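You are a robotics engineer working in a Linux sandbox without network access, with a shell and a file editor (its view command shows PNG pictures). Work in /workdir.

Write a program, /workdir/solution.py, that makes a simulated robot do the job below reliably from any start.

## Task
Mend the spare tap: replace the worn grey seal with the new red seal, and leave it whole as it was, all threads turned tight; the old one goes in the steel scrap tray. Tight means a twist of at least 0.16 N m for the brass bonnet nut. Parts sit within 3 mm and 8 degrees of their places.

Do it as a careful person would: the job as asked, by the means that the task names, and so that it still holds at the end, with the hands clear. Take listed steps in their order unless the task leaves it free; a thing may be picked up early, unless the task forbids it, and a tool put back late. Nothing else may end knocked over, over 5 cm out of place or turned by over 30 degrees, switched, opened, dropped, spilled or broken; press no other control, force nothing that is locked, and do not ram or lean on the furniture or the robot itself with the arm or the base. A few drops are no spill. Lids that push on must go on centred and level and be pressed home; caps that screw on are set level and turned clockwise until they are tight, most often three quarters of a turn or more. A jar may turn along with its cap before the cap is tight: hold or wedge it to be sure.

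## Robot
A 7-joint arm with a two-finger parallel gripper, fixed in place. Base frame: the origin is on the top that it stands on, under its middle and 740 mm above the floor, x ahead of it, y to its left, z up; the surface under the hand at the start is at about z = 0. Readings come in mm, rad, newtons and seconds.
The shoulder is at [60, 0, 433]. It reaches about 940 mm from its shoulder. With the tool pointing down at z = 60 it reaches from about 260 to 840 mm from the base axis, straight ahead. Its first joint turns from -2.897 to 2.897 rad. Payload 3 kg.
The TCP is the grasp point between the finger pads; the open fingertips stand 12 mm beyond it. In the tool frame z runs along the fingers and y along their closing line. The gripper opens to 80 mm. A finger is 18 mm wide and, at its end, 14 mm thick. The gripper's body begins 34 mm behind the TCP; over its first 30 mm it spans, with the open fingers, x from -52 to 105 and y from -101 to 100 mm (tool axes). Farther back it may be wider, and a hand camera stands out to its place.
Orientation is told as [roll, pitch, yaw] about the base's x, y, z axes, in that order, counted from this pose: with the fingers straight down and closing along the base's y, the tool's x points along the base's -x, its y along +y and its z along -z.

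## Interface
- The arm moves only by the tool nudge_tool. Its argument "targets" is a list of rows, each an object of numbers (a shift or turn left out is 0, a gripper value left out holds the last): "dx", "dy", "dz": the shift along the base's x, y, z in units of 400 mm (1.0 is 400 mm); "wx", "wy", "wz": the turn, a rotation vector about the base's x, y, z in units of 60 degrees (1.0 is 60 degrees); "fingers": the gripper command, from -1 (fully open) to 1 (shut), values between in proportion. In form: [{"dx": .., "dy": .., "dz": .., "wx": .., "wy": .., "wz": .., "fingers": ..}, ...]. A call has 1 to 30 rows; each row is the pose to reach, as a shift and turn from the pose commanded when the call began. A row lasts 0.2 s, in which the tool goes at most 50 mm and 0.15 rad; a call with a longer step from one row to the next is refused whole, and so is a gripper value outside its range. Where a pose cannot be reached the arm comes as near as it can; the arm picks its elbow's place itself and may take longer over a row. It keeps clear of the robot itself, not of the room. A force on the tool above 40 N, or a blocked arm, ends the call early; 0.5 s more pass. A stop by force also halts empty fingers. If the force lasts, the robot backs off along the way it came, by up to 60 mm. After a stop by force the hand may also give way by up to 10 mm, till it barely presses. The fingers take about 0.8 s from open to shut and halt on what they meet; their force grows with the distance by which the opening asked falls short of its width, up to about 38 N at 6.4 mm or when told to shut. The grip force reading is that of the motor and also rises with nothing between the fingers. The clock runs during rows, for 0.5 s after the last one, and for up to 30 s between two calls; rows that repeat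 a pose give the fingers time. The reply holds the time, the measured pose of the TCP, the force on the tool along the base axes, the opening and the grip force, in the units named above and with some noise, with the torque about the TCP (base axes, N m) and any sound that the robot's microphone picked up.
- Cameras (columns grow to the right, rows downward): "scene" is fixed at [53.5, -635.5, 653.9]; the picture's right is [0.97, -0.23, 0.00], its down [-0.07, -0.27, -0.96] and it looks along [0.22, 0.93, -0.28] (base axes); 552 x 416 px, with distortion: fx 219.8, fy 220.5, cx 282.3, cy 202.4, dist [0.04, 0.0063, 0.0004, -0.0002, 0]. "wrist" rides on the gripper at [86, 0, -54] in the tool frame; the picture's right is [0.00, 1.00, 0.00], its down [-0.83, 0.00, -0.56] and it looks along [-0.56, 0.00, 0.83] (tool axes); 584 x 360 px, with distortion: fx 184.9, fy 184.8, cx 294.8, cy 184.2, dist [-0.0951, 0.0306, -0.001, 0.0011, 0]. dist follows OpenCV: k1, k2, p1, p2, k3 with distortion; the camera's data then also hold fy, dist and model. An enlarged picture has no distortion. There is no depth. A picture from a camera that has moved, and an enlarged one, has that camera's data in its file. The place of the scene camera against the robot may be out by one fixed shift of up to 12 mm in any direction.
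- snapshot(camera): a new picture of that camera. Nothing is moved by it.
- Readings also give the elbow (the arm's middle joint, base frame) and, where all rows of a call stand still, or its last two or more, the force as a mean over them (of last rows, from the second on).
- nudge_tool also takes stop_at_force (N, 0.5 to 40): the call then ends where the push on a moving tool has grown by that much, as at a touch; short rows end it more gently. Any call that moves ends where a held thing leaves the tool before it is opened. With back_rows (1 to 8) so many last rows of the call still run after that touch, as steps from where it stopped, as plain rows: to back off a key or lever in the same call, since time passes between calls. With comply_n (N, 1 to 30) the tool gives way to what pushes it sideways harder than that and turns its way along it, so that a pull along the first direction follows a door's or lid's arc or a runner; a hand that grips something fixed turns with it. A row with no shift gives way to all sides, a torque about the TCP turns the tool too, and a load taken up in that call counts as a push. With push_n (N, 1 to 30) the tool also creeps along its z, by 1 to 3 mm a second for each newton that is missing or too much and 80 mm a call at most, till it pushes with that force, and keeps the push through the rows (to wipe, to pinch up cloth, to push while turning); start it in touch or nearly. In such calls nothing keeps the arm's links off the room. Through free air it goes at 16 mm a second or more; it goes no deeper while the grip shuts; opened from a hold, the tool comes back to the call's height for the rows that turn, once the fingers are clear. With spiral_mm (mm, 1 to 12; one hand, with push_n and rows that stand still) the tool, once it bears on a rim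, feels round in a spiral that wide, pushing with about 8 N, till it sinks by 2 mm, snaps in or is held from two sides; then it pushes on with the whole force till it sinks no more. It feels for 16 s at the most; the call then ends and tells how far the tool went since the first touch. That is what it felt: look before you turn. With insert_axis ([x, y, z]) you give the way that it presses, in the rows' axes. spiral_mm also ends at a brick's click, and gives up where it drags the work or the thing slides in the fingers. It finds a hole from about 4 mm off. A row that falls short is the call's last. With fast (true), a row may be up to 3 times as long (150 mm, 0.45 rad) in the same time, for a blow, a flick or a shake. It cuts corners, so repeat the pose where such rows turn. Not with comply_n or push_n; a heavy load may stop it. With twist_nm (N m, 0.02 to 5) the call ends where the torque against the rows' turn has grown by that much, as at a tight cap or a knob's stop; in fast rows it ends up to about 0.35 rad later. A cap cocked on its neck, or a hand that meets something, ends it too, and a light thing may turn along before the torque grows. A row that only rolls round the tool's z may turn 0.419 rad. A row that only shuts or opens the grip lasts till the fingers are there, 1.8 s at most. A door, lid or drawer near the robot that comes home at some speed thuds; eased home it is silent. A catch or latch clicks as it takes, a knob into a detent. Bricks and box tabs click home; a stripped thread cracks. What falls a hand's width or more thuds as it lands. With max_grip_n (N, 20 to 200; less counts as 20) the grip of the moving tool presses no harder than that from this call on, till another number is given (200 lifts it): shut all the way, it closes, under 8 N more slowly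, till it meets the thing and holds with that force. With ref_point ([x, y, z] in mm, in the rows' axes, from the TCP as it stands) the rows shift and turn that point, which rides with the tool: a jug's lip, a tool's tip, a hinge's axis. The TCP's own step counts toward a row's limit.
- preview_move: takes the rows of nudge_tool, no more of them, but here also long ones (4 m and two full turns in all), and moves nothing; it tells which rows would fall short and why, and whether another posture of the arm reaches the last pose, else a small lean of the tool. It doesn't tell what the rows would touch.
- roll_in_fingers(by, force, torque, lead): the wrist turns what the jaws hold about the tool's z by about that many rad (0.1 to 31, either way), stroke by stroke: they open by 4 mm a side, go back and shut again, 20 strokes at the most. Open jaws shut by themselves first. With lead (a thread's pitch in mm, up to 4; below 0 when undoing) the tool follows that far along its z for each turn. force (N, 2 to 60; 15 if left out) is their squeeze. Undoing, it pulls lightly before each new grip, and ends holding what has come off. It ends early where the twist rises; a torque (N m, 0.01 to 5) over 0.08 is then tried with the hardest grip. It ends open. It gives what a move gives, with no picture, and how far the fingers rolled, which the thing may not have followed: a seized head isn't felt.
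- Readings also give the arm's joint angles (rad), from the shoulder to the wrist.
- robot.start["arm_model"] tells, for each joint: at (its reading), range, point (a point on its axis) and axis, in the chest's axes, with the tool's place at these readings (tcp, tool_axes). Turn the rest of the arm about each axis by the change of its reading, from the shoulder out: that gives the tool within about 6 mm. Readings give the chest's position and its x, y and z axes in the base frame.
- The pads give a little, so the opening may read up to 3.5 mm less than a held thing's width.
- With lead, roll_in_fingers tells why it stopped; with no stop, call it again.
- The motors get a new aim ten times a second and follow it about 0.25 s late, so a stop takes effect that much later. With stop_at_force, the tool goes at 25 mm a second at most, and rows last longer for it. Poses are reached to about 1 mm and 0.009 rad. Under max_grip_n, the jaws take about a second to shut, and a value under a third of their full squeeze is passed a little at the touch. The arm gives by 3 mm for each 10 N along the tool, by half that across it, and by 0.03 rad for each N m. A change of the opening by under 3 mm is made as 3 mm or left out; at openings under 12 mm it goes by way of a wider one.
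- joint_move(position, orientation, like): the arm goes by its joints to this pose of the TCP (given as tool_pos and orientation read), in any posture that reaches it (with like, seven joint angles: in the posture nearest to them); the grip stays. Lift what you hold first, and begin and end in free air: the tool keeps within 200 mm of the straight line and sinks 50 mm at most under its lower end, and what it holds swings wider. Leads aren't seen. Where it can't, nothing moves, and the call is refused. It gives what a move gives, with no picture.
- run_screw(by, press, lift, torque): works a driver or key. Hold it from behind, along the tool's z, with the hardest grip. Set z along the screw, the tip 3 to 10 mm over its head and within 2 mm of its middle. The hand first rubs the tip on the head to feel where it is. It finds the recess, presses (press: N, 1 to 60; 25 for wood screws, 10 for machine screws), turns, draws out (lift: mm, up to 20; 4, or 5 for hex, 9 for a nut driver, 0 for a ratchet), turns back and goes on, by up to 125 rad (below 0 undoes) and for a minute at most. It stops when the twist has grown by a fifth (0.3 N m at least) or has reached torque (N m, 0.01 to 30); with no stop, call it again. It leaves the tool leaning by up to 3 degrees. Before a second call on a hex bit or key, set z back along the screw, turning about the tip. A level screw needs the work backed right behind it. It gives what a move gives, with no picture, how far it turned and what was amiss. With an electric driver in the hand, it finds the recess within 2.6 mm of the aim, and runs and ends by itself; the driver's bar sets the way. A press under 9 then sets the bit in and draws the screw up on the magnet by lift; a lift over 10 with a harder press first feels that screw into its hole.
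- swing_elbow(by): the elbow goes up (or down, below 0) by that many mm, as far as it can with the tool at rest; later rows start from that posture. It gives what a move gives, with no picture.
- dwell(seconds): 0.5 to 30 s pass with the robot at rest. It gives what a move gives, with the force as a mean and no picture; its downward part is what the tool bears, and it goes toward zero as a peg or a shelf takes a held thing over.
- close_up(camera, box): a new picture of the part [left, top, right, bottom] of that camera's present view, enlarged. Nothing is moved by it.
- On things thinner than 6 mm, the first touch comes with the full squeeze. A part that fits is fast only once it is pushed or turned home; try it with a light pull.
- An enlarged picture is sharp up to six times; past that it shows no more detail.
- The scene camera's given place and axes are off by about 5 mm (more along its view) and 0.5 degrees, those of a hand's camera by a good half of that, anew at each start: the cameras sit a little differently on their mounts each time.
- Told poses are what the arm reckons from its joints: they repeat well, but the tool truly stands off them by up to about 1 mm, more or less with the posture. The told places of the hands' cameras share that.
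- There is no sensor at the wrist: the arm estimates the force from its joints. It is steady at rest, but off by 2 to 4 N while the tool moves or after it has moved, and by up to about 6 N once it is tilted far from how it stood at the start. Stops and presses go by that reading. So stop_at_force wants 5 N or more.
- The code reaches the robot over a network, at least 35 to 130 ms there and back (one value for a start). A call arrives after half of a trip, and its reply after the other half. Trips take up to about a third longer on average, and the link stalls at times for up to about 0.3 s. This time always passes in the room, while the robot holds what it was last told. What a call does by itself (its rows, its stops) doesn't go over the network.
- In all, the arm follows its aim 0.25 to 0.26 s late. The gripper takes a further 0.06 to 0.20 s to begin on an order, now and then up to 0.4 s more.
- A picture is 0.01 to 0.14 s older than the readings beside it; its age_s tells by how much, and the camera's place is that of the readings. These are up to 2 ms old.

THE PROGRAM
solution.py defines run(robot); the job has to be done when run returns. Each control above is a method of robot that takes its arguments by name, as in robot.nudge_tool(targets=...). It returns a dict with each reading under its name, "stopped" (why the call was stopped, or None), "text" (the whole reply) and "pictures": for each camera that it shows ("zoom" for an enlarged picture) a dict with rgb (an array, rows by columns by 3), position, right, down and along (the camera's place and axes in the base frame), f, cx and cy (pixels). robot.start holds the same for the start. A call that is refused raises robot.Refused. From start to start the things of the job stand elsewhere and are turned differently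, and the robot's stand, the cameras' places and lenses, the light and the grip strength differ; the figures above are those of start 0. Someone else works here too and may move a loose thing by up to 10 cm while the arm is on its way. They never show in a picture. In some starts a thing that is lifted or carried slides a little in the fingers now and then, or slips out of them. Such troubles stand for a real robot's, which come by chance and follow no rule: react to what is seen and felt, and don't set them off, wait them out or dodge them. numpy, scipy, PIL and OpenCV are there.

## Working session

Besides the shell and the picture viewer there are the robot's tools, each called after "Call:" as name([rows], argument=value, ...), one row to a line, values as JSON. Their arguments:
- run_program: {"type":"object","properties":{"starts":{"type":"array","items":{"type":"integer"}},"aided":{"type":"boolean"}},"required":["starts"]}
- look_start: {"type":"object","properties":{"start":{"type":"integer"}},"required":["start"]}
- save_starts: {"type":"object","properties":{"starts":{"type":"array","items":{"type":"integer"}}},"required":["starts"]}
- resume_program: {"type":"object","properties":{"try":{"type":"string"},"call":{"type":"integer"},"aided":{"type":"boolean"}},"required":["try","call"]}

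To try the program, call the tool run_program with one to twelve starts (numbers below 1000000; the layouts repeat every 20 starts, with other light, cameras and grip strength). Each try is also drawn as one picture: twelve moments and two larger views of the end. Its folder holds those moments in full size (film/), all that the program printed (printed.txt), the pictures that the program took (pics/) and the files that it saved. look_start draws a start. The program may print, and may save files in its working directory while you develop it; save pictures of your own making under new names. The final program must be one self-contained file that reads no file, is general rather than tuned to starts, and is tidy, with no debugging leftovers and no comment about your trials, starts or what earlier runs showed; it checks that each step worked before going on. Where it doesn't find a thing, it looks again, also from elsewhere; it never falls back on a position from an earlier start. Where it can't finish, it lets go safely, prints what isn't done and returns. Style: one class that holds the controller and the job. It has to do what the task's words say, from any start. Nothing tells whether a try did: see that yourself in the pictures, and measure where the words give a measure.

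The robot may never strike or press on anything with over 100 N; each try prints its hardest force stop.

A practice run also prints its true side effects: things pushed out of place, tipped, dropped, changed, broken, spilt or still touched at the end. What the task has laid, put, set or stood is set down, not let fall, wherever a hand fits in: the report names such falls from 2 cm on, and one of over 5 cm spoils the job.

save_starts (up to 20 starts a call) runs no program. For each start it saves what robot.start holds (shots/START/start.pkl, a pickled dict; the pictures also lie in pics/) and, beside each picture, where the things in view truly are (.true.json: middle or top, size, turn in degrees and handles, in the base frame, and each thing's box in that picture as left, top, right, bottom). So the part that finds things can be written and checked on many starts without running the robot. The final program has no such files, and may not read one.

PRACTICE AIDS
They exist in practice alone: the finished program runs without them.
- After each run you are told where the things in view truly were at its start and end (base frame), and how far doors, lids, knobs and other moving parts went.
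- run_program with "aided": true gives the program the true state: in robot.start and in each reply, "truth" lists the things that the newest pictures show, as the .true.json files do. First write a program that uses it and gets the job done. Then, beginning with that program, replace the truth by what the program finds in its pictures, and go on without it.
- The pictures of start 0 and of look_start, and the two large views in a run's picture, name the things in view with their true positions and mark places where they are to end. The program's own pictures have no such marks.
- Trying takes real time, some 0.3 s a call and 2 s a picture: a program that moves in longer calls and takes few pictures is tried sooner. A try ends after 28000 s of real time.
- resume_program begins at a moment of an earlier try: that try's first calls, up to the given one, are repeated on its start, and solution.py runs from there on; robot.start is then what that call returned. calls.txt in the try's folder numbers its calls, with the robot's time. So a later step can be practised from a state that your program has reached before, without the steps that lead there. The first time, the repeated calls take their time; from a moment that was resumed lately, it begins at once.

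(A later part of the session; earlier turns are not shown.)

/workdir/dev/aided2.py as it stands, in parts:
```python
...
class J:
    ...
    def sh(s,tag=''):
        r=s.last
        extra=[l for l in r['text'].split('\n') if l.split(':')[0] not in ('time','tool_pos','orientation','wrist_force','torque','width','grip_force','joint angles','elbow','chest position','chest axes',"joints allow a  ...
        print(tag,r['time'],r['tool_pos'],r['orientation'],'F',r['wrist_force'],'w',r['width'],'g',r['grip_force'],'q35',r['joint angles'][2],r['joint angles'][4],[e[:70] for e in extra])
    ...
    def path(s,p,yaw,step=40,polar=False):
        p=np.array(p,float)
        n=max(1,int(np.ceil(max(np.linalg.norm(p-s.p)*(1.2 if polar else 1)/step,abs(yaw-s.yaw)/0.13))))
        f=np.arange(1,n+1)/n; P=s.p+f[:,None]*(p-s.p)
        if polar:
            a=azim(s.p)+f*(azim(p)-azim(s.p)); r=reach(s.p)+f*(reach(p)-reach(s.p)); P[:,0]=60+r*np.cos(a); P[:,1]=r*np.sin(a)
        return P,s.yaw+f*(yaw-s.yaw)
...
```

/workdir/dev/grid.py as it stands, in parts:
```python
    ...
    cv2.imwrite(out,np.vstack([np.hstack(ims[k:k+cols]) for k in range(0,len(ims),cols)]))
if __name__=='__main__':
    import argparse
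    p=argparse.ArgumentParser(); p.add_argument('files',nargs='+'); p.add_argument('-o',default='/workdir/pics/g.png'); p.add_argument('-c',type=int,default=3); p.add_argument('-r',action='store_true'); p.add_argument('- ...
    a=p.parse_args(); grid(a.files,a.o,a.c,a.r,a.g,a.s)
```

```bash
cd /workdir && for s in 103 104; do echo == $s; grep -v "^    {" runs/015_start$s/trace.txt | cut -c1-190 | sed -n '/undo/,$p' | sed -e 's/q35 [-0-9. ]*//' ; done | tail -150 | cut -c1-170
```

```text
    truth cart [164.0, -448.0, 134.0] -160.0 0 [101.0, 167.0] | in hand [-2.5 -0.2 -0.6] 0
pulled 266.4 [164.5, -449.9, 150.5] [-0.005, -0.002, -1.229] F [0.5, 0.2, 0.7] w 26.7 g 39.1 []
    truth cart [164.0, -448.0, 154.0] -160.0 0 [121.0, 187.0] | in hand [-1.9 -0.  -0.6] 0
spot cart [ -24. -629.] -2.22
    truth cart [-23.0, -627.0, 46.0] 143.0 0 [13.0, 79.0] | in hand [-1.7 -0.1 -0.6] 0
down cart 275.8 [-23.8, -629.4, 33.4] [-0.002, -0.003, -2.225] F [0.5, 0.7, 3.4] w 26.7 g 38.9 ['stopped in row 11: the force on the tool changed by as much as was ask']
    truth cart [-23.0, -627.0, 33.0] 143.0 0 [0.0, 66.0] | in hand [ -1.8   0.2 -70.4] 0
    truth old [165.0, -450.0, 97.0] -160.0 0 [92.0, 101.0] | in hand [  0.6  -0.6 -38.1] 0
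boss 285.6 [165.6, -449.4, 103.5] [-0.002, 0.005, -1.223] F [0.1, -0.7, 1.3] w 35.7 g 0.1 ['stopped in row 10: the force on the tool changed by as much as was ask']
grip old 287.4 [164.8, -449.5, 104.8] [0.003, -0.005, -1.223] F [-1.6, 1.4, 1.4] w 27.3 g 14.8 []
!! 290.0 [165.2, -449.2, 126.8] [0.002, -0.007, -1.222] F [1.1, -1.2, -0.2] w 23.5 g 0.0 ['stopped in row 12: the held thing left the tool; the commanded pose is']
LOST old 290.0 [165.2, -449.2, 126.8] [0.002, -0.007, -1.222] F [1.1, -1.2, -0.2] w 23.5 g 0.0 ['stopped in row 12: the held thing left the tool; the commanded pose is']
    truth old [166.0, -450.0, 105.0] -160.0 1 [101.0, 110.0] | in hand [  0.8   0.5 -21.8] 0
    truth old [166.0, -450.0, 105.0] -160.0 1 [101.0, 110.0] | in hand [   1.3    0.3 -155.2] 0
    truth old [166.0, -450.0, 105.0] -160.0 1 [101.0, 110.0] | in hand [   0.4    0.4 -154.9] 0
    truth old [166.0, -450.0, 105.0] -160.0 1 [101.0, 110.0] | in hand [  0.5   1.2 -29.9] 0
boss 301.1 [165.0, -450.4, 102.9] [-0.005, 0.002, -1.224] F [0.1, 0.0, 2.7] w 35.7 g 0.1 ['stopped in row 10: the force on the tool changed by as much as was ask']
grip old 302.8 [165.0, -450.0, 104.4] [0.003, 0.0, -1.223] F [1.4, 0.2, 1.0] w 27.5 g 15.4 []
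    truth old [165.0, -450.0, 140.0] -160.0 2 [135.0, 145.0] | in hand [0.1 0.2 0.1] 0
tray [  43. -341.    4.] -1.320608459537041 31.45759400447108
    truth old [44.0, -341.0, 50.0] -166.0 2 [45.0, 54.0] | in hand [0.2 0.6 0.6] 0
down old 314.4 [43.2, -340.3, 15.5] [0.003, 0.002, -1.315] F [-0.1, -0.9, 1.7] w 27.5 g 15.2 ['stopped in row 9: the force on the tool changed by as much as was aske']
    truth old [41.0, -341.0, 9.0] -166.0 0 [4.0, 13.0] | in hand [  0.7  -2.6 -60.9] -1
seal [ 187. -259.    5.] 1.185099499493706 29.93593869384054
swing [ 187. -259.   70.] 2.3 -0.387 -0.724 -> -0.168 -0.305 [168.1, -198.9, 668.0] None
swing [ 187. -259.   70.] 2.3 -0.171 -0.309 -> -0.171 -0.309 [168.1, -198.9, 668.0] None
    truth new [187.0, -259.0, 5.0] 55.0 0 [0.0, 9.0] | in hand [ -0.4   0.6 -49.6] 77
table 329.6 [187.2, -258.1, 11.6] [-0.005, 0.002, 1.187] F [1.7, -0.3, 2.2] w 40.6 g 0.1 ['stopped in row 10: the force on the tool changed by as much as was ask']
grip new 333.5 [187.1, -258.8, 12.7] [-0.002, -0.005, 1.187] F [1.6, 0.3, 1.7] w 26.4 g 2.8 []
    truth new [187.0, -260.0, 5.0] 55.0 0 [0.0, 9.0] | in hand [-1.2 -0.4 -7.7] 77
    truth new [188.0, -259.0, 32.0] 55.0 0 [28.0, 37.0] | in hand [-0.3 -0.8 -8.5] 77
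swing [ 165. -450.  141.] 0.12 -0.321 0.436 -> -0.321 0.436 [154.1, -173.9, 692.9] None
    truth new [164.0, -448.0, 122.0] -83.0 1 [118.0, 127.0] | in hand [-1.9  0.1 -8.6] 77
started 346.3 [164.8, -450.4, 117.3] [0.0, 0.004, -1.228] F [0.6, 0.4, 5.5] w 26.4 g 2.6 []
    truth new [165.0, -449.0, 113.0] -81.0 3 [108.0, 118.0] | in hand [ -0.2   0.4 -23.1] 79
press 354.3 [165.4, -451.8, 118.2] [0.002, -0.002, -1.223] F [-0.9, 1.2, 16.5] w 14.2 g 0.1 []
press 357.3 [165.7, -451.8, 112.3] [0.0, 0.0, -1.223] F [-0.9, 5.3, 28.1] w 14.2 g 0.0 []
    truth new [165.0, -451.0, 96.0] -81.0 0 [92.0, 101.0] | in hand [  3.4  -0.8 -33.9] 79
swing [ -24. -629.  140.] -0.52 -0.515 0.627 -> -0.255 0.314 [71.2, -272.1, 613.0] None
swing [ -24. -629.  140.] -0.52 -0.262 0.311 -> -0.262 0.311 [71.9, -269.9, 617.1] None
    truth cart [-23.0, -627.0, 33.0] 143.0 0 [0.0, 66.0] | in hand [ -2.3  -0.8 -71.8] 0
grip cart 367.8 [-23.9, -629.1, 34.3] [-0.003, -0.004, -2.222] F [0.2, -0.3, 1.6] w 26.7 g 38.9 []
    truth cart [-22.0, -627.0, 33.0] 143.0 0 [0.0, 66.0] | in hand [-2.8  0.2 -1.3] 0
    truth cart [164.0, -447.0, 152.0] -160.0 0 [119.0, 185.0] | in hand [-3.2 -0.  -1.1] 0
cart in 378.2 [165.5, -450.6, 135.6] [-0.005, -0.004, -1.222] F [0.8, -0.5, 1.7] w 26.7 g 38.7 ['stopped in row 22: the force on the tool changed by as much as was ask']
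cart push 380.4 [165.5, -450.6, 135.6] [-0.004, -0.005, -1.22] F [-0.2, -0.7, 9.2] w 26.7 g 39.1 []
    truth cart [165.0, -448.0, 134.0] -160.0 0 [101.0, 167.0] | in hand [ -1.4   0.6 -62.4] 0
    truth nut [-55.0, -451.0, 31.0] -161.0 0 [0.0, 62.0] | in hand [ -0.7   0.2 -65.4] -1
grip nut 389.5 [-54.9, -451.2, 53.2] [0.002, 0.0, -1.222] F [0.1, -0.6, 2.5] w 44.7 g 39.0 []
    truth nut [-55.0, -451.0, 31.0] -161.0 0 [0.0, 62.0] | in hand [ -0.2  -0.  -22.2] -1
    truth nut [164.0, -449.0, 207.0] -161.0 0 [175.0, 238.0] | in hand [ -0.5   0.3 -21.7] -1
nut in 403.5 [164.8, -449.5, 151.1] [0.002, 0.002, -1.222] F [0.7, -1.5, 0.6] w 44.7 g 39.2 []
!! 406.9 [165.0, -450.3, 138.7] [0.002, 0.002, -1.222] F [0.7, -1.4, -0.4] w 44.7 g 38.7 ['stops so far: 1, the hardest at 41 N', 'stopped in row 14: the force on the too
STOP Stop('force')
    truth handle [14.0, -560.0, 12.0] -160.0 0 [0.0, 24.0] | in hand [  51.5 -179.4 -126.7] 0
    truth shroud [109.0, -599.0, 41.0] -74.0 0 [0.0, 83.0] | in hand [ 120.6 -103.4  -97.7] 86
    truth nut [165.0, -450.0, 116.0] -162.0 0 [85.0, 147.0] | in hand [ -0.3   0.1 -22.7] -2
    truth cart [165.0, -448.0, 134.0] -160.0 0 [101.0, 167.0] | in hand [-2.2  0.8 -4.7] 0
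    truth old [41.0, -341.0, 9.0] -166.0 0 [4.0, 13.0] | in hand [-145.1  -79.2 -129.7] -6
    truth new [165.0, -451.0, 97.0] -81.0 0 [92.0, 101.0] | in hand [  0.7  -0.2 -41.7] 79
== 104
undo 133.3 [164.8, -500.0, 139.9] [-0.002, -0.01, 2.344] F [-0.7, 0.7, 0.4] w 67.7 g 0.2 ['fingers rolled: -13.003', 'strokes: 6']
undo 195.5 [164.6, -499.5, 143.5] [0.01, -0.004, 2.684] F [1.0, 1.9, 0.1] w 67.6 g 0.2 ['fingers rolled: -12.915', 'strokes: 5']
undo 243.1 [163.8, -499.1, 150.9] [0.005, -0.002, 2.682] F [1.3, 1.8, -0.9] w 44.6 g 31.2 ['fingers rolled: -9.425', 'strokes: 4', 'stopped: it has come off its thread an
grip nut 244.6 [165.2, -500.0, 151.2] [0.005, -0.002, 2.682] F [0.7, 0.7, -1.3] w 44.6 g 31.3 []
    truth nut [166.0, -500.0, 122.0] 65.0 1 [90.0, 153.0] | in hand [ -0.7  -0.4 -29.2] 1
pulled 246.4 [165.2, -499.5, 167.4] [0.002, 0.004, 2.683] F [0.3, 0.2, -3.5] w 44.6 g 30.7 []
    truth nut [165.0, -500.0, 205.0] 65.0 1 [174.0, 237.0] | in hand [ -0.7  -0.4 -29.5] 1
spot nut [ -45. -567.] -1.22
    truth nut [-45.0, -566.0, 40.0] -159.0 1 [8.0, 71.0] | in hand [ -1.1  -0.6 -29.3] 1
down nut 260.1 [-44.4, -566.6, 60.8] [0.0, 0.0, -1.218] F [0.1, 2.5, -0.9] w 44.6 g 30.8 ['stopped in row 9: the force on the tool changed by as much as was aske']
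    truth nut [-45.0, -566.0, 31.0] -159.0 0 [0.0, 62.0] | in hand [ -0.7  -0.4 -68.1] 1
swing [ 165. -500.  200.] 0.14 0.307 -0.211 -> 0.311 -0.208 [63.1, -175.8, 707.8] None
jm 267.9 [164.8, -500.1, 199.7] [0.004, 0.0, -1.218] F [0.8, 1.1, -1.2] w 51.6 g 0.0 []
    truth cart [164.0, -498.0, 134.0] -160.0 0 [101.0, 167.0] | in hand [ -2.2  -0.  -65.7] 0
grip cart 272.0 [165.0, -500.4, 135.2] [-0.005, 0.002, -1.227] F [2.0, 1.1, 1.7] w 26.8 g 31.7 []
    truth cart [164.0, -498.0, 134.0] -160.0 0 [101.0, 167.0] | in hand [-2.6 -0.1 -1.2] 0
pulled 273.8 [165.1, -500.1, 151.3] [-0.005, 0.002, -1.227] F [0.5, 0.8, -2.4] w 26.8 g 31.3 []
    truth cart [164.0, -498.0, 154.0] -160.0 0 [121.0, 187.0] | in hand [-2.2 -0.4 -1.4] 0
spot cart [ -84. -425.] -1.22
    truth cart [-85.0, -423.0, 45.0] -160.0 0 [12.0, 78.0] | in hand [-2.2 -0.  -1.2] 0
down cart 281.6 [-83.9, -425.6, 34.2] [-0.007, 0.002, -1.227] F [-0.3, -0.4, 3.2] w 26.8 g 30.6 ['stopped in row 11: the force on the tool changed by as much as was ask']
    truth cart [-85.0, -424.0, 33.0] -160.0 0 [0.0, 66.0] | in hand [ -1.5  -0.6 -71.3] 0
    truth old [165.0, -500.0, 97.0] -160.0 0 [92.0, 101.0] | in hand [  0.1   0.5 -37.7] 0
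boss 291.2 [165.2, -500.1, 103.7] [0.0, 0.002, -1.222] F [1.7, 0.6, 3.2] w 35.8 g 0.1 ['stopped in row 10: the force on the tool changed by as much as was ask']
grip old 293.1 [164.8, -500.0, 105.0] [-0.001, -0.007, -1.222] F [0.3, 1.1, 1.3] w 27.6 g 11.7 []
!! 295.8 [164.7, -499.8, 125.4] [0.0, -0.005, -1.222] F [1.0, 0.0, 0.0] w 23.8 g 0.1 ['stopped in row 11: the held thing left the tool; the commanded pose is']
LOST old 295.8 [164.7, -499.8, 125.4] [0.0, -0.005, -1.222] F [1.0, 0.0, 0.0] w 23.8 g 0.1 ['stopped in row 11: the held thing left the tool; the commanded pose is']
    truth old [165.0, -500.0, 105.0] -160.0 1 [100.0, 110.0] | in hand [  0.2   0.  -20.4] 0
    truth old [165.0, -500.0, 105.0] -160.0 1 [100.0, 110.0] | in hand [   0.9    0.6 -154.9] 0
    truth old [165.0, -500.0, 105.0] -160.0 1 [100.0, 110.0] | in hand [  -0.6   -0.3 -154.5] 0
    truth old [165.0, -500.0, 105.0] -160.0 1 [100.0, 110.0] | in hand [ -0.4  -0.3 -29.7] 0
boss 306.6 [165.3, -500.2, 104.0] [0.0, 0.002, -1.222] F [1.0, 2.4, 0.6] w 35.8 g 0.1 ['stopped in row 9: the force on the tool changed by as much as was aske']
grip old 308.2 [165.4, -500.1, 105.6] [0.002, 0.002, -1.222] F [0.6, 1.2, 0.4] w 27.6 g 12.0 []
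    truth old [165.0, -501.0, 138.0] -166.0 2 [133.0, 143.0] | in hand [ 1.2 -0.  -2.3] -6
tray [  43. -337.    4.] -1.12119870650424 34.72281975657872
    truth old [43.0, -338.0, 48.0] -167.0 2 [43.0, 54.0] | in hand [ 1.2 -0.3 -2. ] -13
down old 319.8 [42.8, -336.6, 16.4] [-0.002, 0.0, -1.12] F [0.8, 1.0, 0.7] w 26.9 g 9.8 ['stopped in row 10: the force on the tool changed by as much as was ask']
    truth old [46.0, -336.0, 9.0] -167.0 0 [4.0, 13.0] | in hand [  0.8   3.2 -61.1] -13
seal [  47. -458.    5.] -1.199172987191466 18.96509199385618
    truth new [47.0, -458.0, 5.0] -63.0 0 [0.0, 9.0] | in hand [ -0.2   0.6 -50.4] 96
table 327.5 [46.6, -458.3, 12.4] [0.002, -0.002, -1.197] F [1.1, 1.0, 1.5] w 39.9 g 0.1 ['stopped in row 10: the force on the tool changed by as much as was ask']
grip new 331.6 [46.6, -458.2, 13.6] [0.002, -0.003, -1.197] F [1.2, 0.6, 0.3] w 26.1 g 3.2 []
    truth new [47.0, -458.0, 5.0] -64.0 0 [0.0, 9.0] | in hand [-0.   0.4 -8.6] 95
    truth new [47.0, -459.0, 31.0] -64.0 0 [26.0, 36.0] | in hand [ 0.4 -0.1 -9.2] 95
    truth new [165.0, -500.0, 122.0] -65.0 0 [118.0, 127.0] | in hand [ 0.3 -0.7 -9.6] 95
started 339.6 [165.4, -500.7, 119.3] [0.0, -0.003, -1.223] F [1.3, 1.5, 8.4] w 26.8 g 4.6 []
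    truth new [165.0, -500.0, 112.0] -67.0 2 [107.0, 117.0] | in hand [ -0.   -0.6 -24.9] 93
press 348.1 [165.4, -500.3, 125.5] [0.0, -0.002, -1.223] F [-0.8, 8.1, 18.9] w 15.0 g 0.0 []
press 351.1 [165.4, -500.1, 119.8] [0.0, -0.002, -1.223] F [-1.3, 9.7, 24.7] w 15.0 g 0.1 []
press 354.1 [165.4, -500.3, 113.4] [0.0, -0.002, -1.223] F [-2.8, 12.5, 30.9] w 15.0 g 0.0 []
    truth new [165.0, -501.0, 96.0] -67.0 0 [92.0, 101.0] | in hand [  0.8  -0.7 -33.3] 93
    truth cart [-85.0, -424.0, 33.0] -160.0 0 [0.0, 66.0] | in hand [ -1.2  -1.  -59.9] 0
grip cart 361.5 [-84.7, -427.1, 31.6] [-0.004, -0.009, -1.222] F [2.5, 1.6, 20.5] w 26.9 g 30.4 []
    truth cart [-86.0, -425.0, 33.0] -160.0 1 [0.0, 66.0] | in hand [-2.4 -0.5  1.4] 0
    truth cart [164.0, -498.0, 144.0] -160.0 2 [110.0, 177.0] | in hand [-2.3 -0.8  1.5] 0
cart in 369.9 [164.9, -500.7, 133.3] [0.0, -0.004, -1.224] F [1.0, 0.6, 2.6] w 26.9 g 31.0 ['stopped in row 14: the force on the tool changed by as much as was ask']
cart push 372.0 [165.0, -500.8, 133.3] [0.0, -0.002, -1.224] F [0.3, 1.5, 8.5] w 26.9 g 31.2 []
    truth cart [164.0, -498.0, 134.0] -160.0 0 [101.0, 167.0] | in hand [ -1.   -0.7 -62.4] 0
    truth nut [-45.0, -566.0, 31.0] -159.0 0 [0.0, 62.0] | in hand [  0.2  -0.5 -65.4] 1
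grip nut 380.8 [-44.9, -566.0, 54.0] [0.002, 0.002, -1.222] F [1.6, -0.9, 0.0] w 44.9 g 30.6 []
    truth nut [-45.0, -566.0, 31.0] -159.0 0 [0.0, 62.0] | in hand [ -0.   -0.1 -23. ] 1
    truth nut [165.0, -499.0, 206.0] -159.0 0 [175.0, 237.0] | in hand [  0.3  -0.3 -22.5] 1
nut in 393.2 [164.8, -498.7, 151.7] [0.002, 0.002, -1.222] F [0.5, 0.4, -0.1] w 44.9 g 30.9 []
nut on 398.7 [164.8, -499.6, 139.4] [0.0, 0.003, -1.222] F [2.7, -1.8, 2.5] w 44.9 g 30.8 []
screw 451.8 [165.1, -500.0, 134.3] [-0.003, 0.002, -1.66] F [-0.6, -0.6, -1.2] w 67.9 g 0.1 ['fingers rolled: 13.003', 'strokes: 6']
screw 490.3 [165.1, -500.2, 133.3] [0.0, -0.005, -0.38] F [1.7, 0.7, 1.3] w 67.6 g 0.1 ['fingers rolled: 5.742', 'strokes: 5', 'stopped: the twist at the wrist rose to th
swing [ 165. -500.  200.] 0.14 -0.328 0.22 -> -0.328 0.22 [128.9, -162.0, 708.0] None
jm 496.8 [165.5, -500.2, 200.2] [-0.003, -0.002, -1.224] F [-0.7, 0.9, -0.8] w 67.6 g 0.1 []
    truth nut [165.0, -500.0, 110.0] -160.0 0 [79.0, 141.0] | in hand [  0.1   0.7 -89.8] 0
    truth shroud [195.0, -363.0, 41.0] -160.0 0 [0.0, 83.0] | in hand [ -0.8  -0.2 -79.9] 0
grip shroud 503.2 [195.2, -362.8, 69.7] [0.005, 0.002, -1.216] F [1.4, 0.8, 1.4] w 53.2 g 31.5 []
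    truth shroud [195.0, -363.0, 41.0] -160.0 0 [0.0, 83.0] | in hand [  0.1  -0.3 -28.7] 0
    truth shroud [165.0, -501.0, 216.0] -160.0 0 [175.0, 257.0] | in hand [  0.9   0.3 -28.3] 0
shroud in 516.5 [164.7, -500.2, 154.9] [0.005, 0.002, -1.216] F [0.7, 1.9, 0.8] w 53.2 g 30.7 []
shroud on 521.1 [165.0, -500.2, 138.0] [0.005, 0.004, -1.216] F [0.1, 1.3, 3.6] w 53.2 g 30.3 ['stopped in row 20: the force on the tool changed by as much as was ask']
push 522.6 [165.1, -500.5, 137.9] [0.007, 0.005, -1.216] F [-0.3, 3.5, 11.0] w 53.2 g 30.6 []
push 524.2 [165.2, -500.5, 137.7] [0.005, 0.003, -1.216] F [-0.8, 3.8, 17.0] w 53.2 g 31.1 []
push 525.7 [165.0, -499.7, 136.8] [0.005, -0.002, -1.215] F [-1.9, 9.5, 22.4] w 53.2 g 31.2 ['heard: snap']
    truth shroud [165.0, -500.0, 109.0] -160.0 0 [67.0, 150.0] | in hand [  0.1   0.4 -82.8] 0
    truth handle [78.0, -621.0, 12.0] -102.0 0 [0.0, 24.0] | in hand [ 31.5  -3.5 -41.2] 1
!! moved handle [  47.67742438 -614.55473758] [  48.85083133 -610.04258547]
!! 534.2 [46.9, -614.9, 12.4] [0.0, 0.004, -0.231] F [0.7, 2.6, 3.5] w 60.1 g 0.5 ['stops so far: 1, the hardest at 54 N', 'stopped in row 3: the force on the tool passed
STOP Stop('force')
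    truth handle [78.0, -621.0, 12.0] -102.0 0 [0.0, 24.0] | in hand [31.7  1.2 -0.4] 1
    truth shroud [165.0, -500.0, 109.0] -160.0 0 [67.0, 150.0] | in hand [ 88.7 138.9  96.6] -57
    truth nut [165.0, -500.0, 110.0] -160.0 0 [79.0, 141.0] | in hand [ 88.7 138.9  97.6] -57
    truth cart [164.0, -498.0, 134.0] -162.0 0 [101.0, 167.0] | in hand [ 87.2 140.6 121.6] -59
    truth old [46.0, -336.0, 9.0] -167.0 0 [4.0, 13.0] | in hand [-64.7 271.3  -3.4] -64
    truth new [165.0, -501.0, 97.0] -67.0 0 [92.0, 101.0] | in hand [ 88.9 137.9  84.6] 36
```

```bash
cd /workdir && python3 - <<'E'
import pickle,numpy as np
np.set_printoptions(suppress=True,linewidth=200)
for s in (102,):
    L=pickle.load(open(f'runs/015_start{s}/log.pkl','rb'))
    for e in L:
        if e['tag'].startswith(('dots_far','low','start_w')): continue
        p=e['p']; R=e['R']; yaw=np.arctan2(-R[1,0],-R[0,0]); az=np.arctan2(p[1],p[0]-60)
        print(f"{e['tag']:16s}",p.round(),round((yaw-az+2.2)%6.283-2.2,2),np.round(e['q'],2))
E
grep -h -A1 -B1 "commanded pose" runs/015_start103/pics/*.json runs/015_start103/*.txt | head -5; ls runs/015_start103 | head; head -5 runs/015_start103/calls.txt
```

```text
start_scene      [ 469. -124.  352.] 0.3 [ 0.14 -0.27 -0.44  2.57 -0.16  0.83 -0.18]
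aim              [ 468. -124.  352.] -1.83 [-0.15 -0.25 -0.14  2.57 -0.05  0.83  1.87]
survey0          [ 294. -272.  350.] -1.5 [-0.47 -0.51 -0.41  2.76 -0.26  0.87  1.7 ]
survey1          [ 294. -272.  350.] 0.0 [-0.2  -0.59 -0.69  2.75 -0.46  0.92  0.35]
survey2          [ 294. -272.  349.] 1.5 [ 0.09 -0.77 -0.96  2.72 -0.72  1.06 -0.95]
survey3          [ 294. -272.  350.] 3.0 [ 0.28 -1.02 -1.12  2.69 -0.94  1.26 -2.28]
dots0            [ 294. -272.  261.] 3.0 [ 0.39 -0.92 -1.41  2.75 -1.15  1.04 -2.2 ]
dots1            [ 294. -272.  215.] 1.49 [ 0.5  -0.6  -1.58  2.76 -1.08  0.69 -0.75]
dots2            [ 295. -272.  260.] -0.01 [ 0.16 -0.46 -1.17  2.8  -0.72  0.67  0.52]
dots3            [ 294. -272.  216.] -1.5 [ 0.1  -0.12 -1.03  2.85 -0.29  0.37  1.7 ]
scene_survey     [ 294. -272.  216.] -1.5 [ 0.1  -0.12 -1.03  2.85 -0.29  0.37  1.7 ]
ontap_handle     [ 294. -272.  215.] 0.42 [-0.8  -0.07 -0.06  2.86 -0.01  0.35 -0.42]
gripped0_handle  [ 294. -272.  167.] 0.42 [-0.79  0.12 -0.06  2.84  0.04  0.18 -0.45]
lifted_handle    [ 294. -271.  191.] 0.43 [-0.78  0.02 -0.07  2.86  0.    0.26 -0.43]
prepark_handle   [ 196. -398.   26.] 1.3 [-1.22  0.7   0.01  2.48  0.19 -0.05 -1.46]
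parked_handle    [ 195. -398.   62.] 1.3 [-1.2   0.58 -0.    2.54  0.18  0.02 -1.45]
ontap_shroud     [ 293. -272.  200.] 0.43 [-0.81 -0.01 -0.05  2.86  0.    0.3  -0.44]
gripped0_shroud  [ 293. -272.  136.] 0.43 [-0.83  0.24 -0.02  2.81  0.07  0.09 -0.48]
lifted_shroud    [ 293. -272.  247.] 0.43 [-0.8  -0.19 -0.07  2.86 -0.02  0.48 -0.41]
prepark_shroud   [ 309. -451.   82.] 0.13 [-0.98  0.63 -0.06  2.26  0.15  0.25 -0.24]
parked_shroud    [ 309. -451.  120.] 0.13 [-0.96  0.52 -0.09  2.3   0.14  0.32 -0.23]
ontap_nut        [ 294. -272.  200.] 0.43 [-0.81 -0.01 -0.05  2.86  0.    0.3  -0.43]
gripped0_nut     [ 294. -272.  148.] -2.1 [-1.77  0.31  0.7   2.75 -0.93  0.24 -3.51]
lifted_nut       [ 294. -272.  235.] -2.1 [-2.77  0.54  1.72  2.79 -0.94  0.68 -3.53]
stop0            [ 194. -399.  245.] 2.17 [-2.86  1.72  1.64  2.53 -1.6   1.74 -1.26]
stop_scene       [ 194. -399.  245.] 2.17 [-2.86  1.72  1.64  2.53 -1.6   1.74 -1.26]
grip old 287.4 [164.8, -449.5, 104.8] [0.003, -0.005, -1.223] F [-1.6, 1.4, 1.4] w 27.3 g 14.8 q35 0.01 -0.005 []
!! 290.0 [165.2, -449.2, 126.8] [0.002, -0.007, -1.222] F [1.1, -1.2, -0.2] w 23.5 g 0.0 q35 0.007 -0.003 ['stopped in row 12: the held thing left the tool; the commanded pose is']
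LOST old 290.0 [165.2, -449.2, 126.8] [0.002, -0.007, -1.222] F [1.1, -1.2, -0.2] w 23.5 g 0.0 q35 0.007 -0.003 ['stopped in row 12: the held thing left the tool; the commanded pose is']
    truth old [166.0, -450.0, 105.0] -160.0 1 [101.0, 110.0] | in hand [  0.8   0.5 -21.8] 0
calls.txt
film
film.png
log.pkl
pics
printed.txt
solution.py
trace.txt
1 4.4 s nudge_tool
2 4.4 s snapshot
3 7.0 s nudge_tool
4 7.8 s nudge_tool
5 7.8 s snapshot
```

```bash
cd /workdir && cat > dev/data.py <<'E'
import pickle,numpy as np,cv2,glob,os
def load(run):
    L=pickle.load(open(f'{run}/log.pkl','rb'))
    for e in L:
        if 'png' in e['pic']: e['pic']['rgb']=cv2.imdecode(e['pic'].pop('png'),1)
    return L
def montage(ims,cols=3,scale=1,out='/workdir/pics/g.png',labels=None,gamma=None):
    o=[]
    for i,im in enumerate(ims):
        im=np.asarray(im)
        if im.dtype!=np.uint8: im=np.clip(im,0,255).astype(np.uint8)
        if im.ndim==2: im=np.dstack([im]*3)
        im=im[...,::-1].copy()
        if gamma: im=np.clip(255*(im/255.)**gamma,0,255).astype(np.uint8)
        if scale!=1: im=cv2.resize(im,None,fx=scale,fy=scale,interpolation=cv2.INTER_AREA if scale<1 else cv2.INTER_CUBIC)
        if labels: cv2.putText(im,str(labels[i]),(3,13),0,0.45,(0,255,255),1)
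        o.append(im)
    h=max(i.shape[0] for i in o); w=max(i.shape[1] for i in o)
    o=[cv2.copyMakeBorder(i,0,h-i.shape[0],0,w-i.shape[1],0) for i in o]
    while len(o)%cols: o.append(o[0]*0)
    cv2.imwrite(out,np.vstack([np.hstack(o[k:k+cols]) for k in range(0,len(o),cols)]))
if __name__=='__main__':
    import sys,re
    pat=sys.argv[1]; cols=int(sys.argv[2]); sc=float(sys.argv[3]); ims=[];lab=[]
    for r in sys.argv[4:]:
        for e in load(r):
            if re.fullmatch(pat,e['tag']): ims.append(e['pic']['rgb']); lab.append(r.split('start')[-1]+' '+e['tag'])
    montage(ims,cols,sc,labels=lab)
E
python3 dev/data.py 'survey\d' 4 0.8 runs/015_start10[1-4]
```

```text
(no output)
```

View /workdir/pics/g.png

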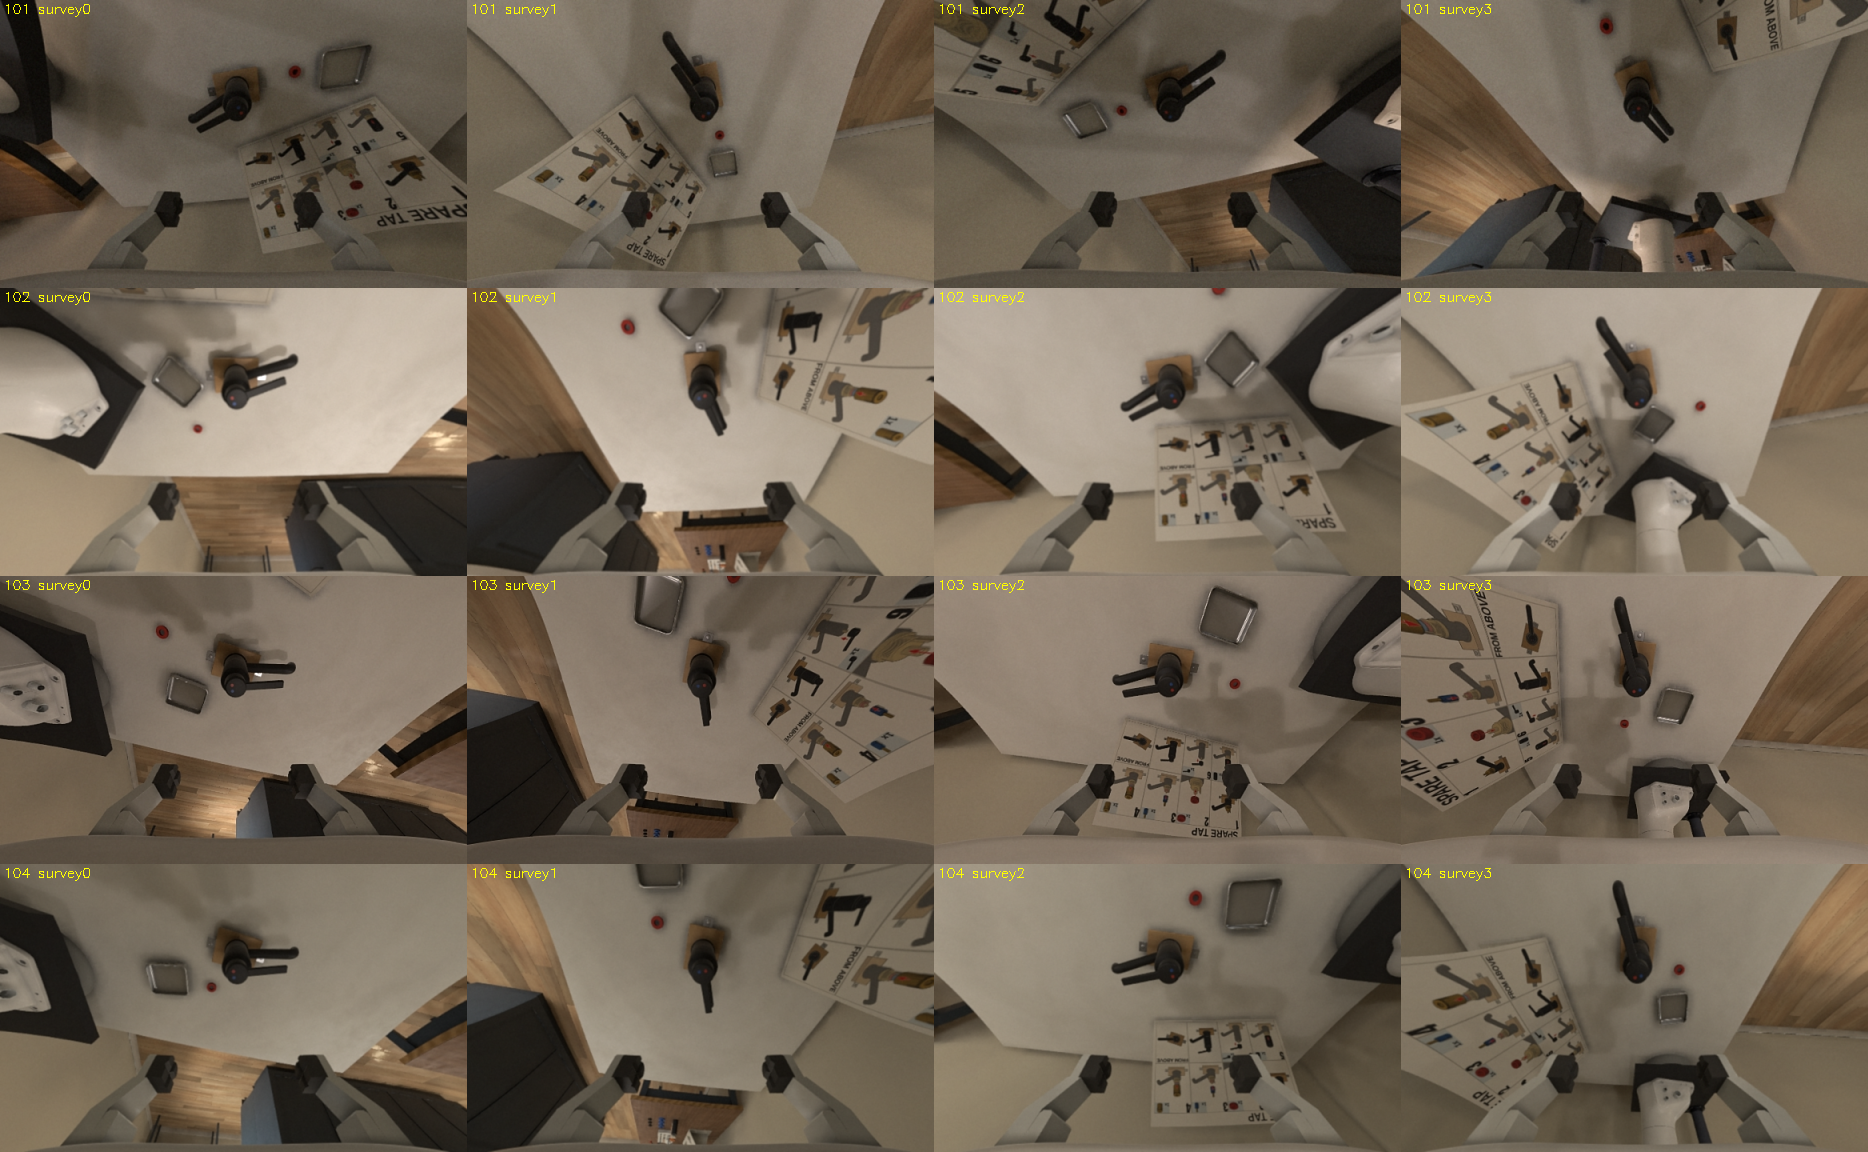

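```bash
cd /workdir && python3 dev/data.py '(ontap|gripped0|lifted|parked|fetch|gripped|hover|started|home)_.*' 7 0.46 runs/015_start104
```

```text
(no output)
```

View /workdir/pics/g.png

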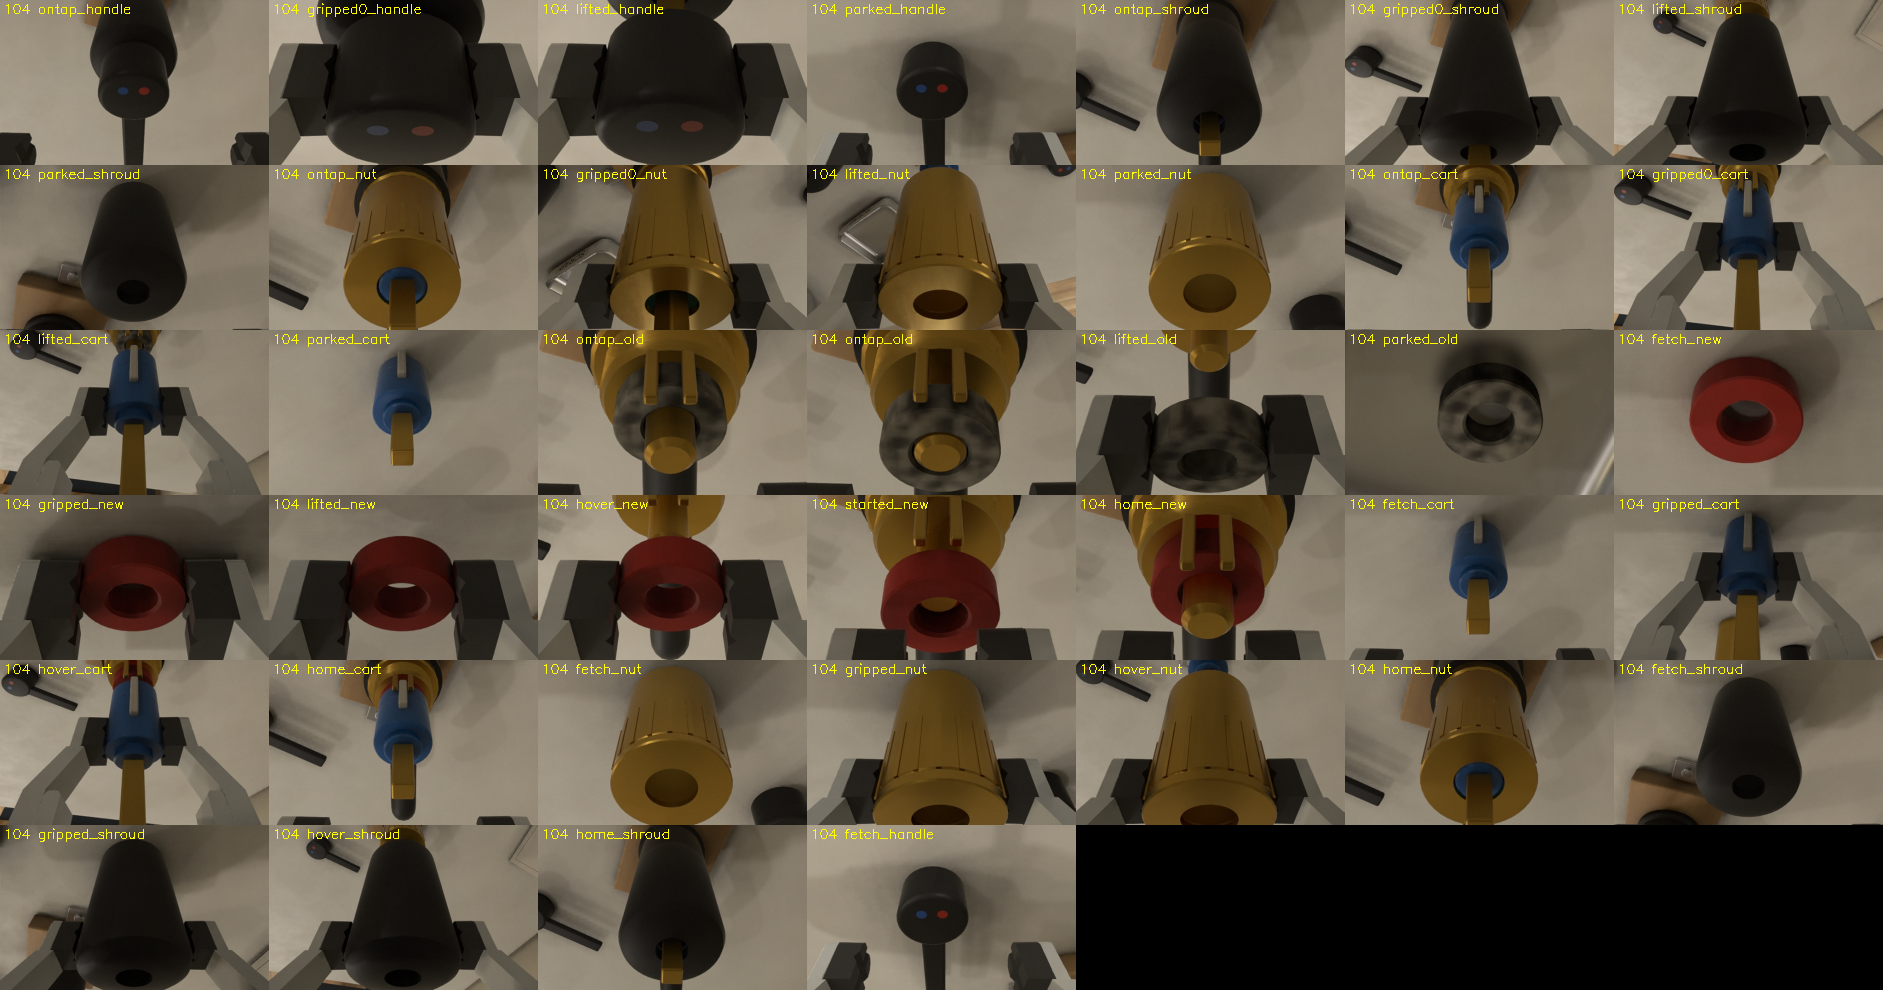

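```bash
cd /workdir && python3 dev/data.py 'dots.*' 8 0.4 runs/015_start10[1-4] runs/014_start{1,10} && python3 - <<'E'
import pickle,numpy as np
for s in range(0,20,3):
    d=pickle.load(open(f'shots/{s}/start.pkl','rb')); print(s,d['chest position'],d['arm_model']['point'][0],d['tool_pos'],d['joint angles'])
E
```

```text
0 [-0.0, -0.1, 432.9] [60.0, 0.0, 0.0] [284.5, 261.3, 448.7] [0.843, -0.66, 0.016, 2.641, 0.012, 1.161, 0.852]
3 [-0.2, 0.0, 433.0] [60.0, 0.0, 0.0] [295.9, -266.3, 404.3] [-0.84, -0.574, -0.005, 2.698, -0.003, 1.016, -0.843]
6 [-0.1, -0.0, 432.8] [60.0, 0.0, 0.0] [464.7, 273.2, 347.6] [0.553, -0.065, 0.042, 2.379, 0.003, 0.829, 0.592]
9 [-0.1, 0.1, 433.0] [60.0, 0.0, 0.0] [489.7, 180.0, 409.4] [0.335, -0.22, 0.058, 2.375, 0.016, 0.984, 0.384]
12 [0.1, -0.0, 433.0] [60.0, 0.0, 0.0] [485.1, 48.6, 435.4] [0.082, -0.367, 0.028, 2.447, 0.012, 1.059, 0.105]
15 [0.0, 0.1, 432.9] [60.0, 0.0, 0.0] [240.4, 446.5, 356.4] [1.126, -0.099, 0.061, 2.393, 0.007, 0.848, 1.182]
18 [0.1, -0.0, 433.0] [60.0, 0.0, 0.0] [183.6, -341.9, 428.3] [-1.218, -0.572, -0.005, 2.634, -0.003, 1.082, -1.22]
```

View /workdir/pics/g.png

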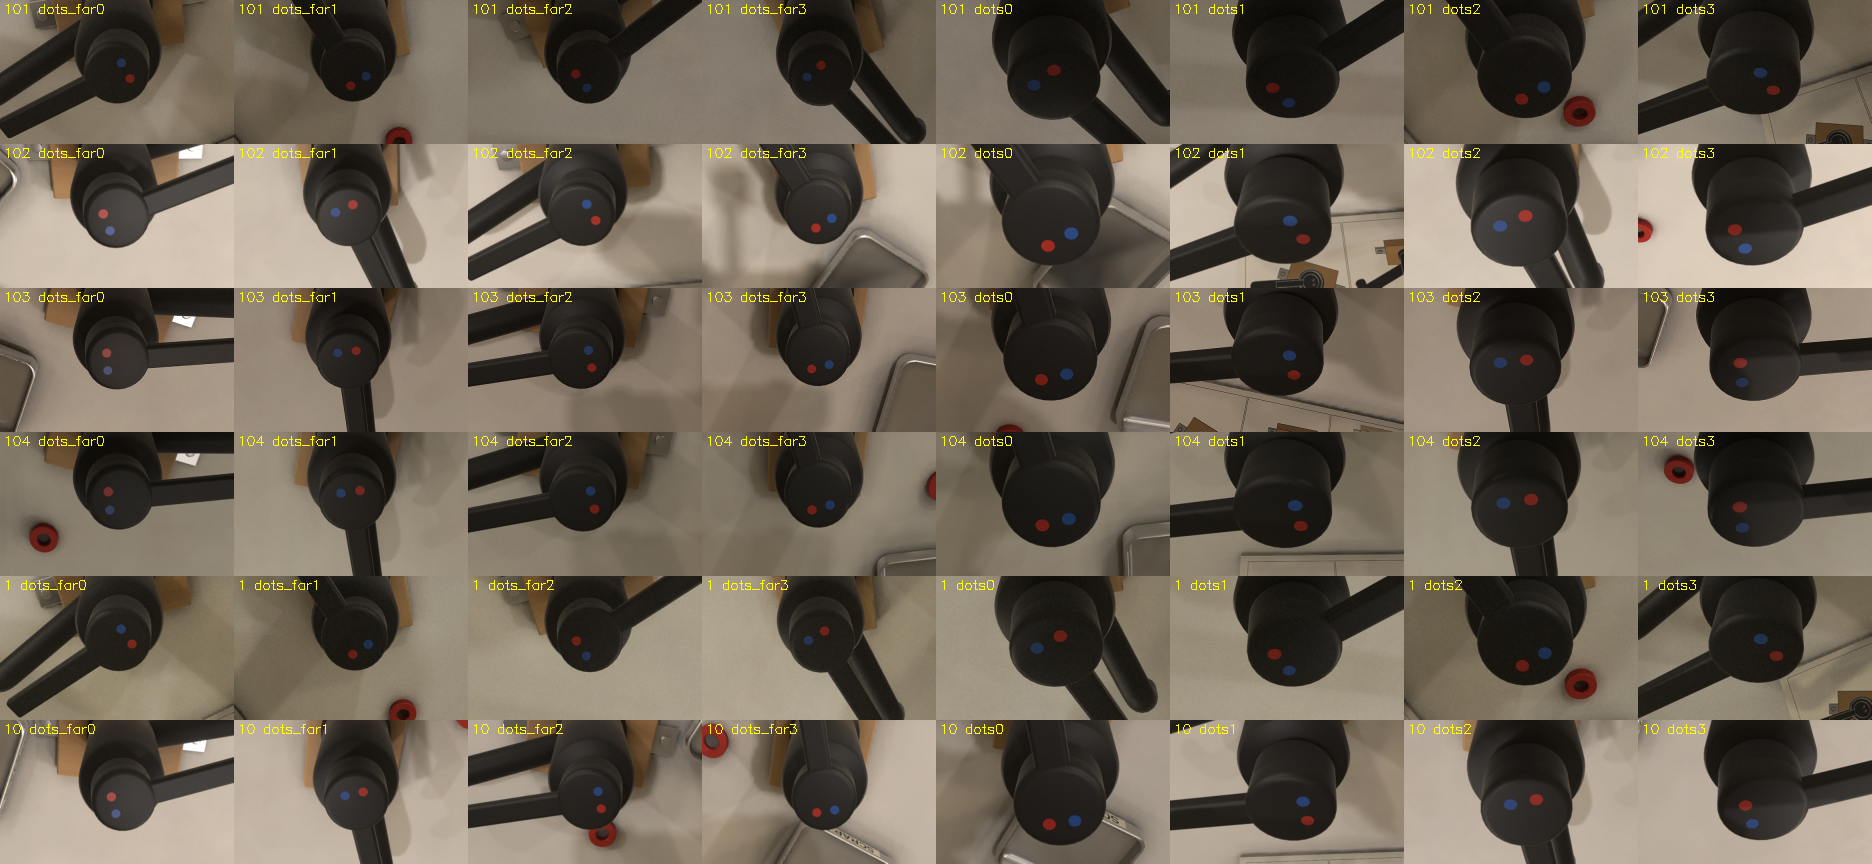

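```bash
cd /workdir && cat > dev/ba.py <<'E'
import sys; sys.path.insert(0,'dev')
from data import *
from scipy.optimize import least_squares
from scipy.spatial.transform import Rotation as Rot
np.set_printoptions(suppress=True,linewidth=200,precision=2)
def axes(c): return np.array([c['right'],c['down'],c['along']],float)
def dots(e,guess):
    c=e['pic']; im=cv2.GaussianBlur(c['rgb'].astype(np.float32),(0,0),1.0)
    d=(guess-c['position'])@c['along']; r=2.3*c['f']/d
    out=[]
    for m in (im[...,2]-im[...,0],im[...,0]-im[...,1]):
        g=cv2.GaussianBlur(m,(0,0),r*0.6)-cv2.GaussianBlur(m,(0,0),r*1.8)
        lum=cv2.medianBlur(cv2.cvtColor(c['rgb'],cv2.COLOR_RGB2GRAY),int(r*2)*2+1)
        q=(guess-c['position'])@axes(c).T; uv=np.array([c['cx'],c['cy']])+c['f']*q[:2]/q[2]
        Y,X=np.indices(m.shape); g[np.hypot(X-uv[0],Y-uv[1])>7*r]=0
        y,x=np.unravel_index(g.argmax(),g.shape)
        near=np.hypot(X-x,Y-y); base=np.median(m[(near>1.5*r)&(near<2.2*r)]); w=np.clip((m-base)/(np.median(m[near<r*0.4])-base),0.25,0.75)-0.25
        w*=near<1.5*r; out.append([(w*X).sum()/w.sum(),(w*Y).sum()/w.sum()])
    return np.array(out)
def corrected(e,x):
    c=e['pic']; R=e['R']; D=R@Rot.from_rotvec(x[3:6]/200).as_matrix()@R.T
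    return np.array(c['position'])+R@x[:3],axes(c)@D.T
def solve(E,tap,fixz=None):
    U=[dots(e,np.r_[tap,177]) for e in E]
    def res(x):
        P=x[6:].reshape(2,3); o=[]
        for e,u in zip(E,U):
            c=e['pic']; p,A=corrected(e,x); q=(P-p)@A.T
            o.append(((q[:,:2]/q[:,2:]-(u-[c['cx'],c['cy']])/c['f'])*q[:,2:]).ravel())
        o.append(x[:6]*[.05,.05,.05,.15,.15,.15])
        if fixz: o.append([(P[:,2].mean()-fixz)*0.5])
        return np.concatenate(o)
    r=least_squares(res,np.r_[np.zeros(6),tap,177,tap,177]); return r
if __name__=='__main__':
  for run in sys.argv[1:]:
    L=load(run); E=[e for e in L if e['tag'].startswith('dots')]
    T={t['name']:t for e in L[:20] for t in e['truth'] or []}; sh=T['black shroud']; tap=np.array(sh['centre'][:2])
    r=solve(E,tap); P=r.x[6:].reshape(2,3); lev=np.radians(sh['yaw']+90); Rl=Rot.from_rotvec([0,0,lev]).as_matrix()
    d=P[1]-P[0]
    print(run[-8:],'cal',r.x[:6],'rms',r.fun[:-6].std().round(3),'mid',(P.mean(0)-np.r_[tap,0])@Rl,'sep',d@Rl,'ang',np.degrees(np.arctan2(*(d@Rl)[1::-1])).round(1))
  e=E[0]; print(axes(e['pic'])@e['R'],(e['pic']['position']-e['p'])@e['R']); e=E[5]; print(axes(e['pic'])@e['R'],(e['pic']['position']-e['p'])@e['R'],e['pic']['cx'],e['pic']['cy'])
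E
python3 dev/ba.py runs/015_start10[1-4] runs/014_start{1,2,10}
```

```text
start101 cal [-0.78 -1.33 -0.21  0.62  0.19  0.03] rms 0.141 mid [ -3.42  -0.46 180.53] sep [0.03 9.92 0.02] ang 89.8
start102 cal [-2.23 -1.   -0.28  0.05 -0.8  -0.1 ] rms 0.2 mid [ -4.09  -2.36 184.15] sep [-0.06 10.08 -0.02] ang 90.4
start103 cal [ 2.44  0.83 -5.43 -0.35 -1.52 -0.06] rms 0.455 mid [ -4.26  -2.22 181.61] sep [ 0.06 10.1  -0.05] ang 89.6
start104 cal [-5.57 -0.11  0.35 -0.15 -0.13  0.03] rms 0.067 mid [ -3.44  -0.34 183.3 ] sep [-0.01  9.99  0.01] ang 90.0
4_start1 cal [-4.9  -0.8  -0.   -0.22 -0.68  0.05] rms 0.136 mid [ -5.67  -0.85 180.36] sep [-0.06  9.96 -0.  ] ang 90.3
4_start2 cal [-3.84 -1.39 -0.4   0.22  0.37  0.05] rms 0.067 mid [ -2.54   0.1  177.58] sep [0.  9.9 0. ] ang 90.0
_start10 cal [ 2.13 -0.21 -1.24  0.51  0.24 -0.14] rms 0.115 mid [ -5.5    1.32 179.26] sep [-0.03 10.04  0.01] ang 90.2
[[-0.    1.   -0.  ]
 [-0.83 -0.   -0.56]
 [-0.56 -0.    0.83]] [ 87.31  -1.11 -54.07]
[[-0.    1.    0.  ]
 [-0.83 -0.   -0.56]
 [-0.56 -0.    0.83]] [ 84.96   0.79 -54.27] 305.4 92.2
```

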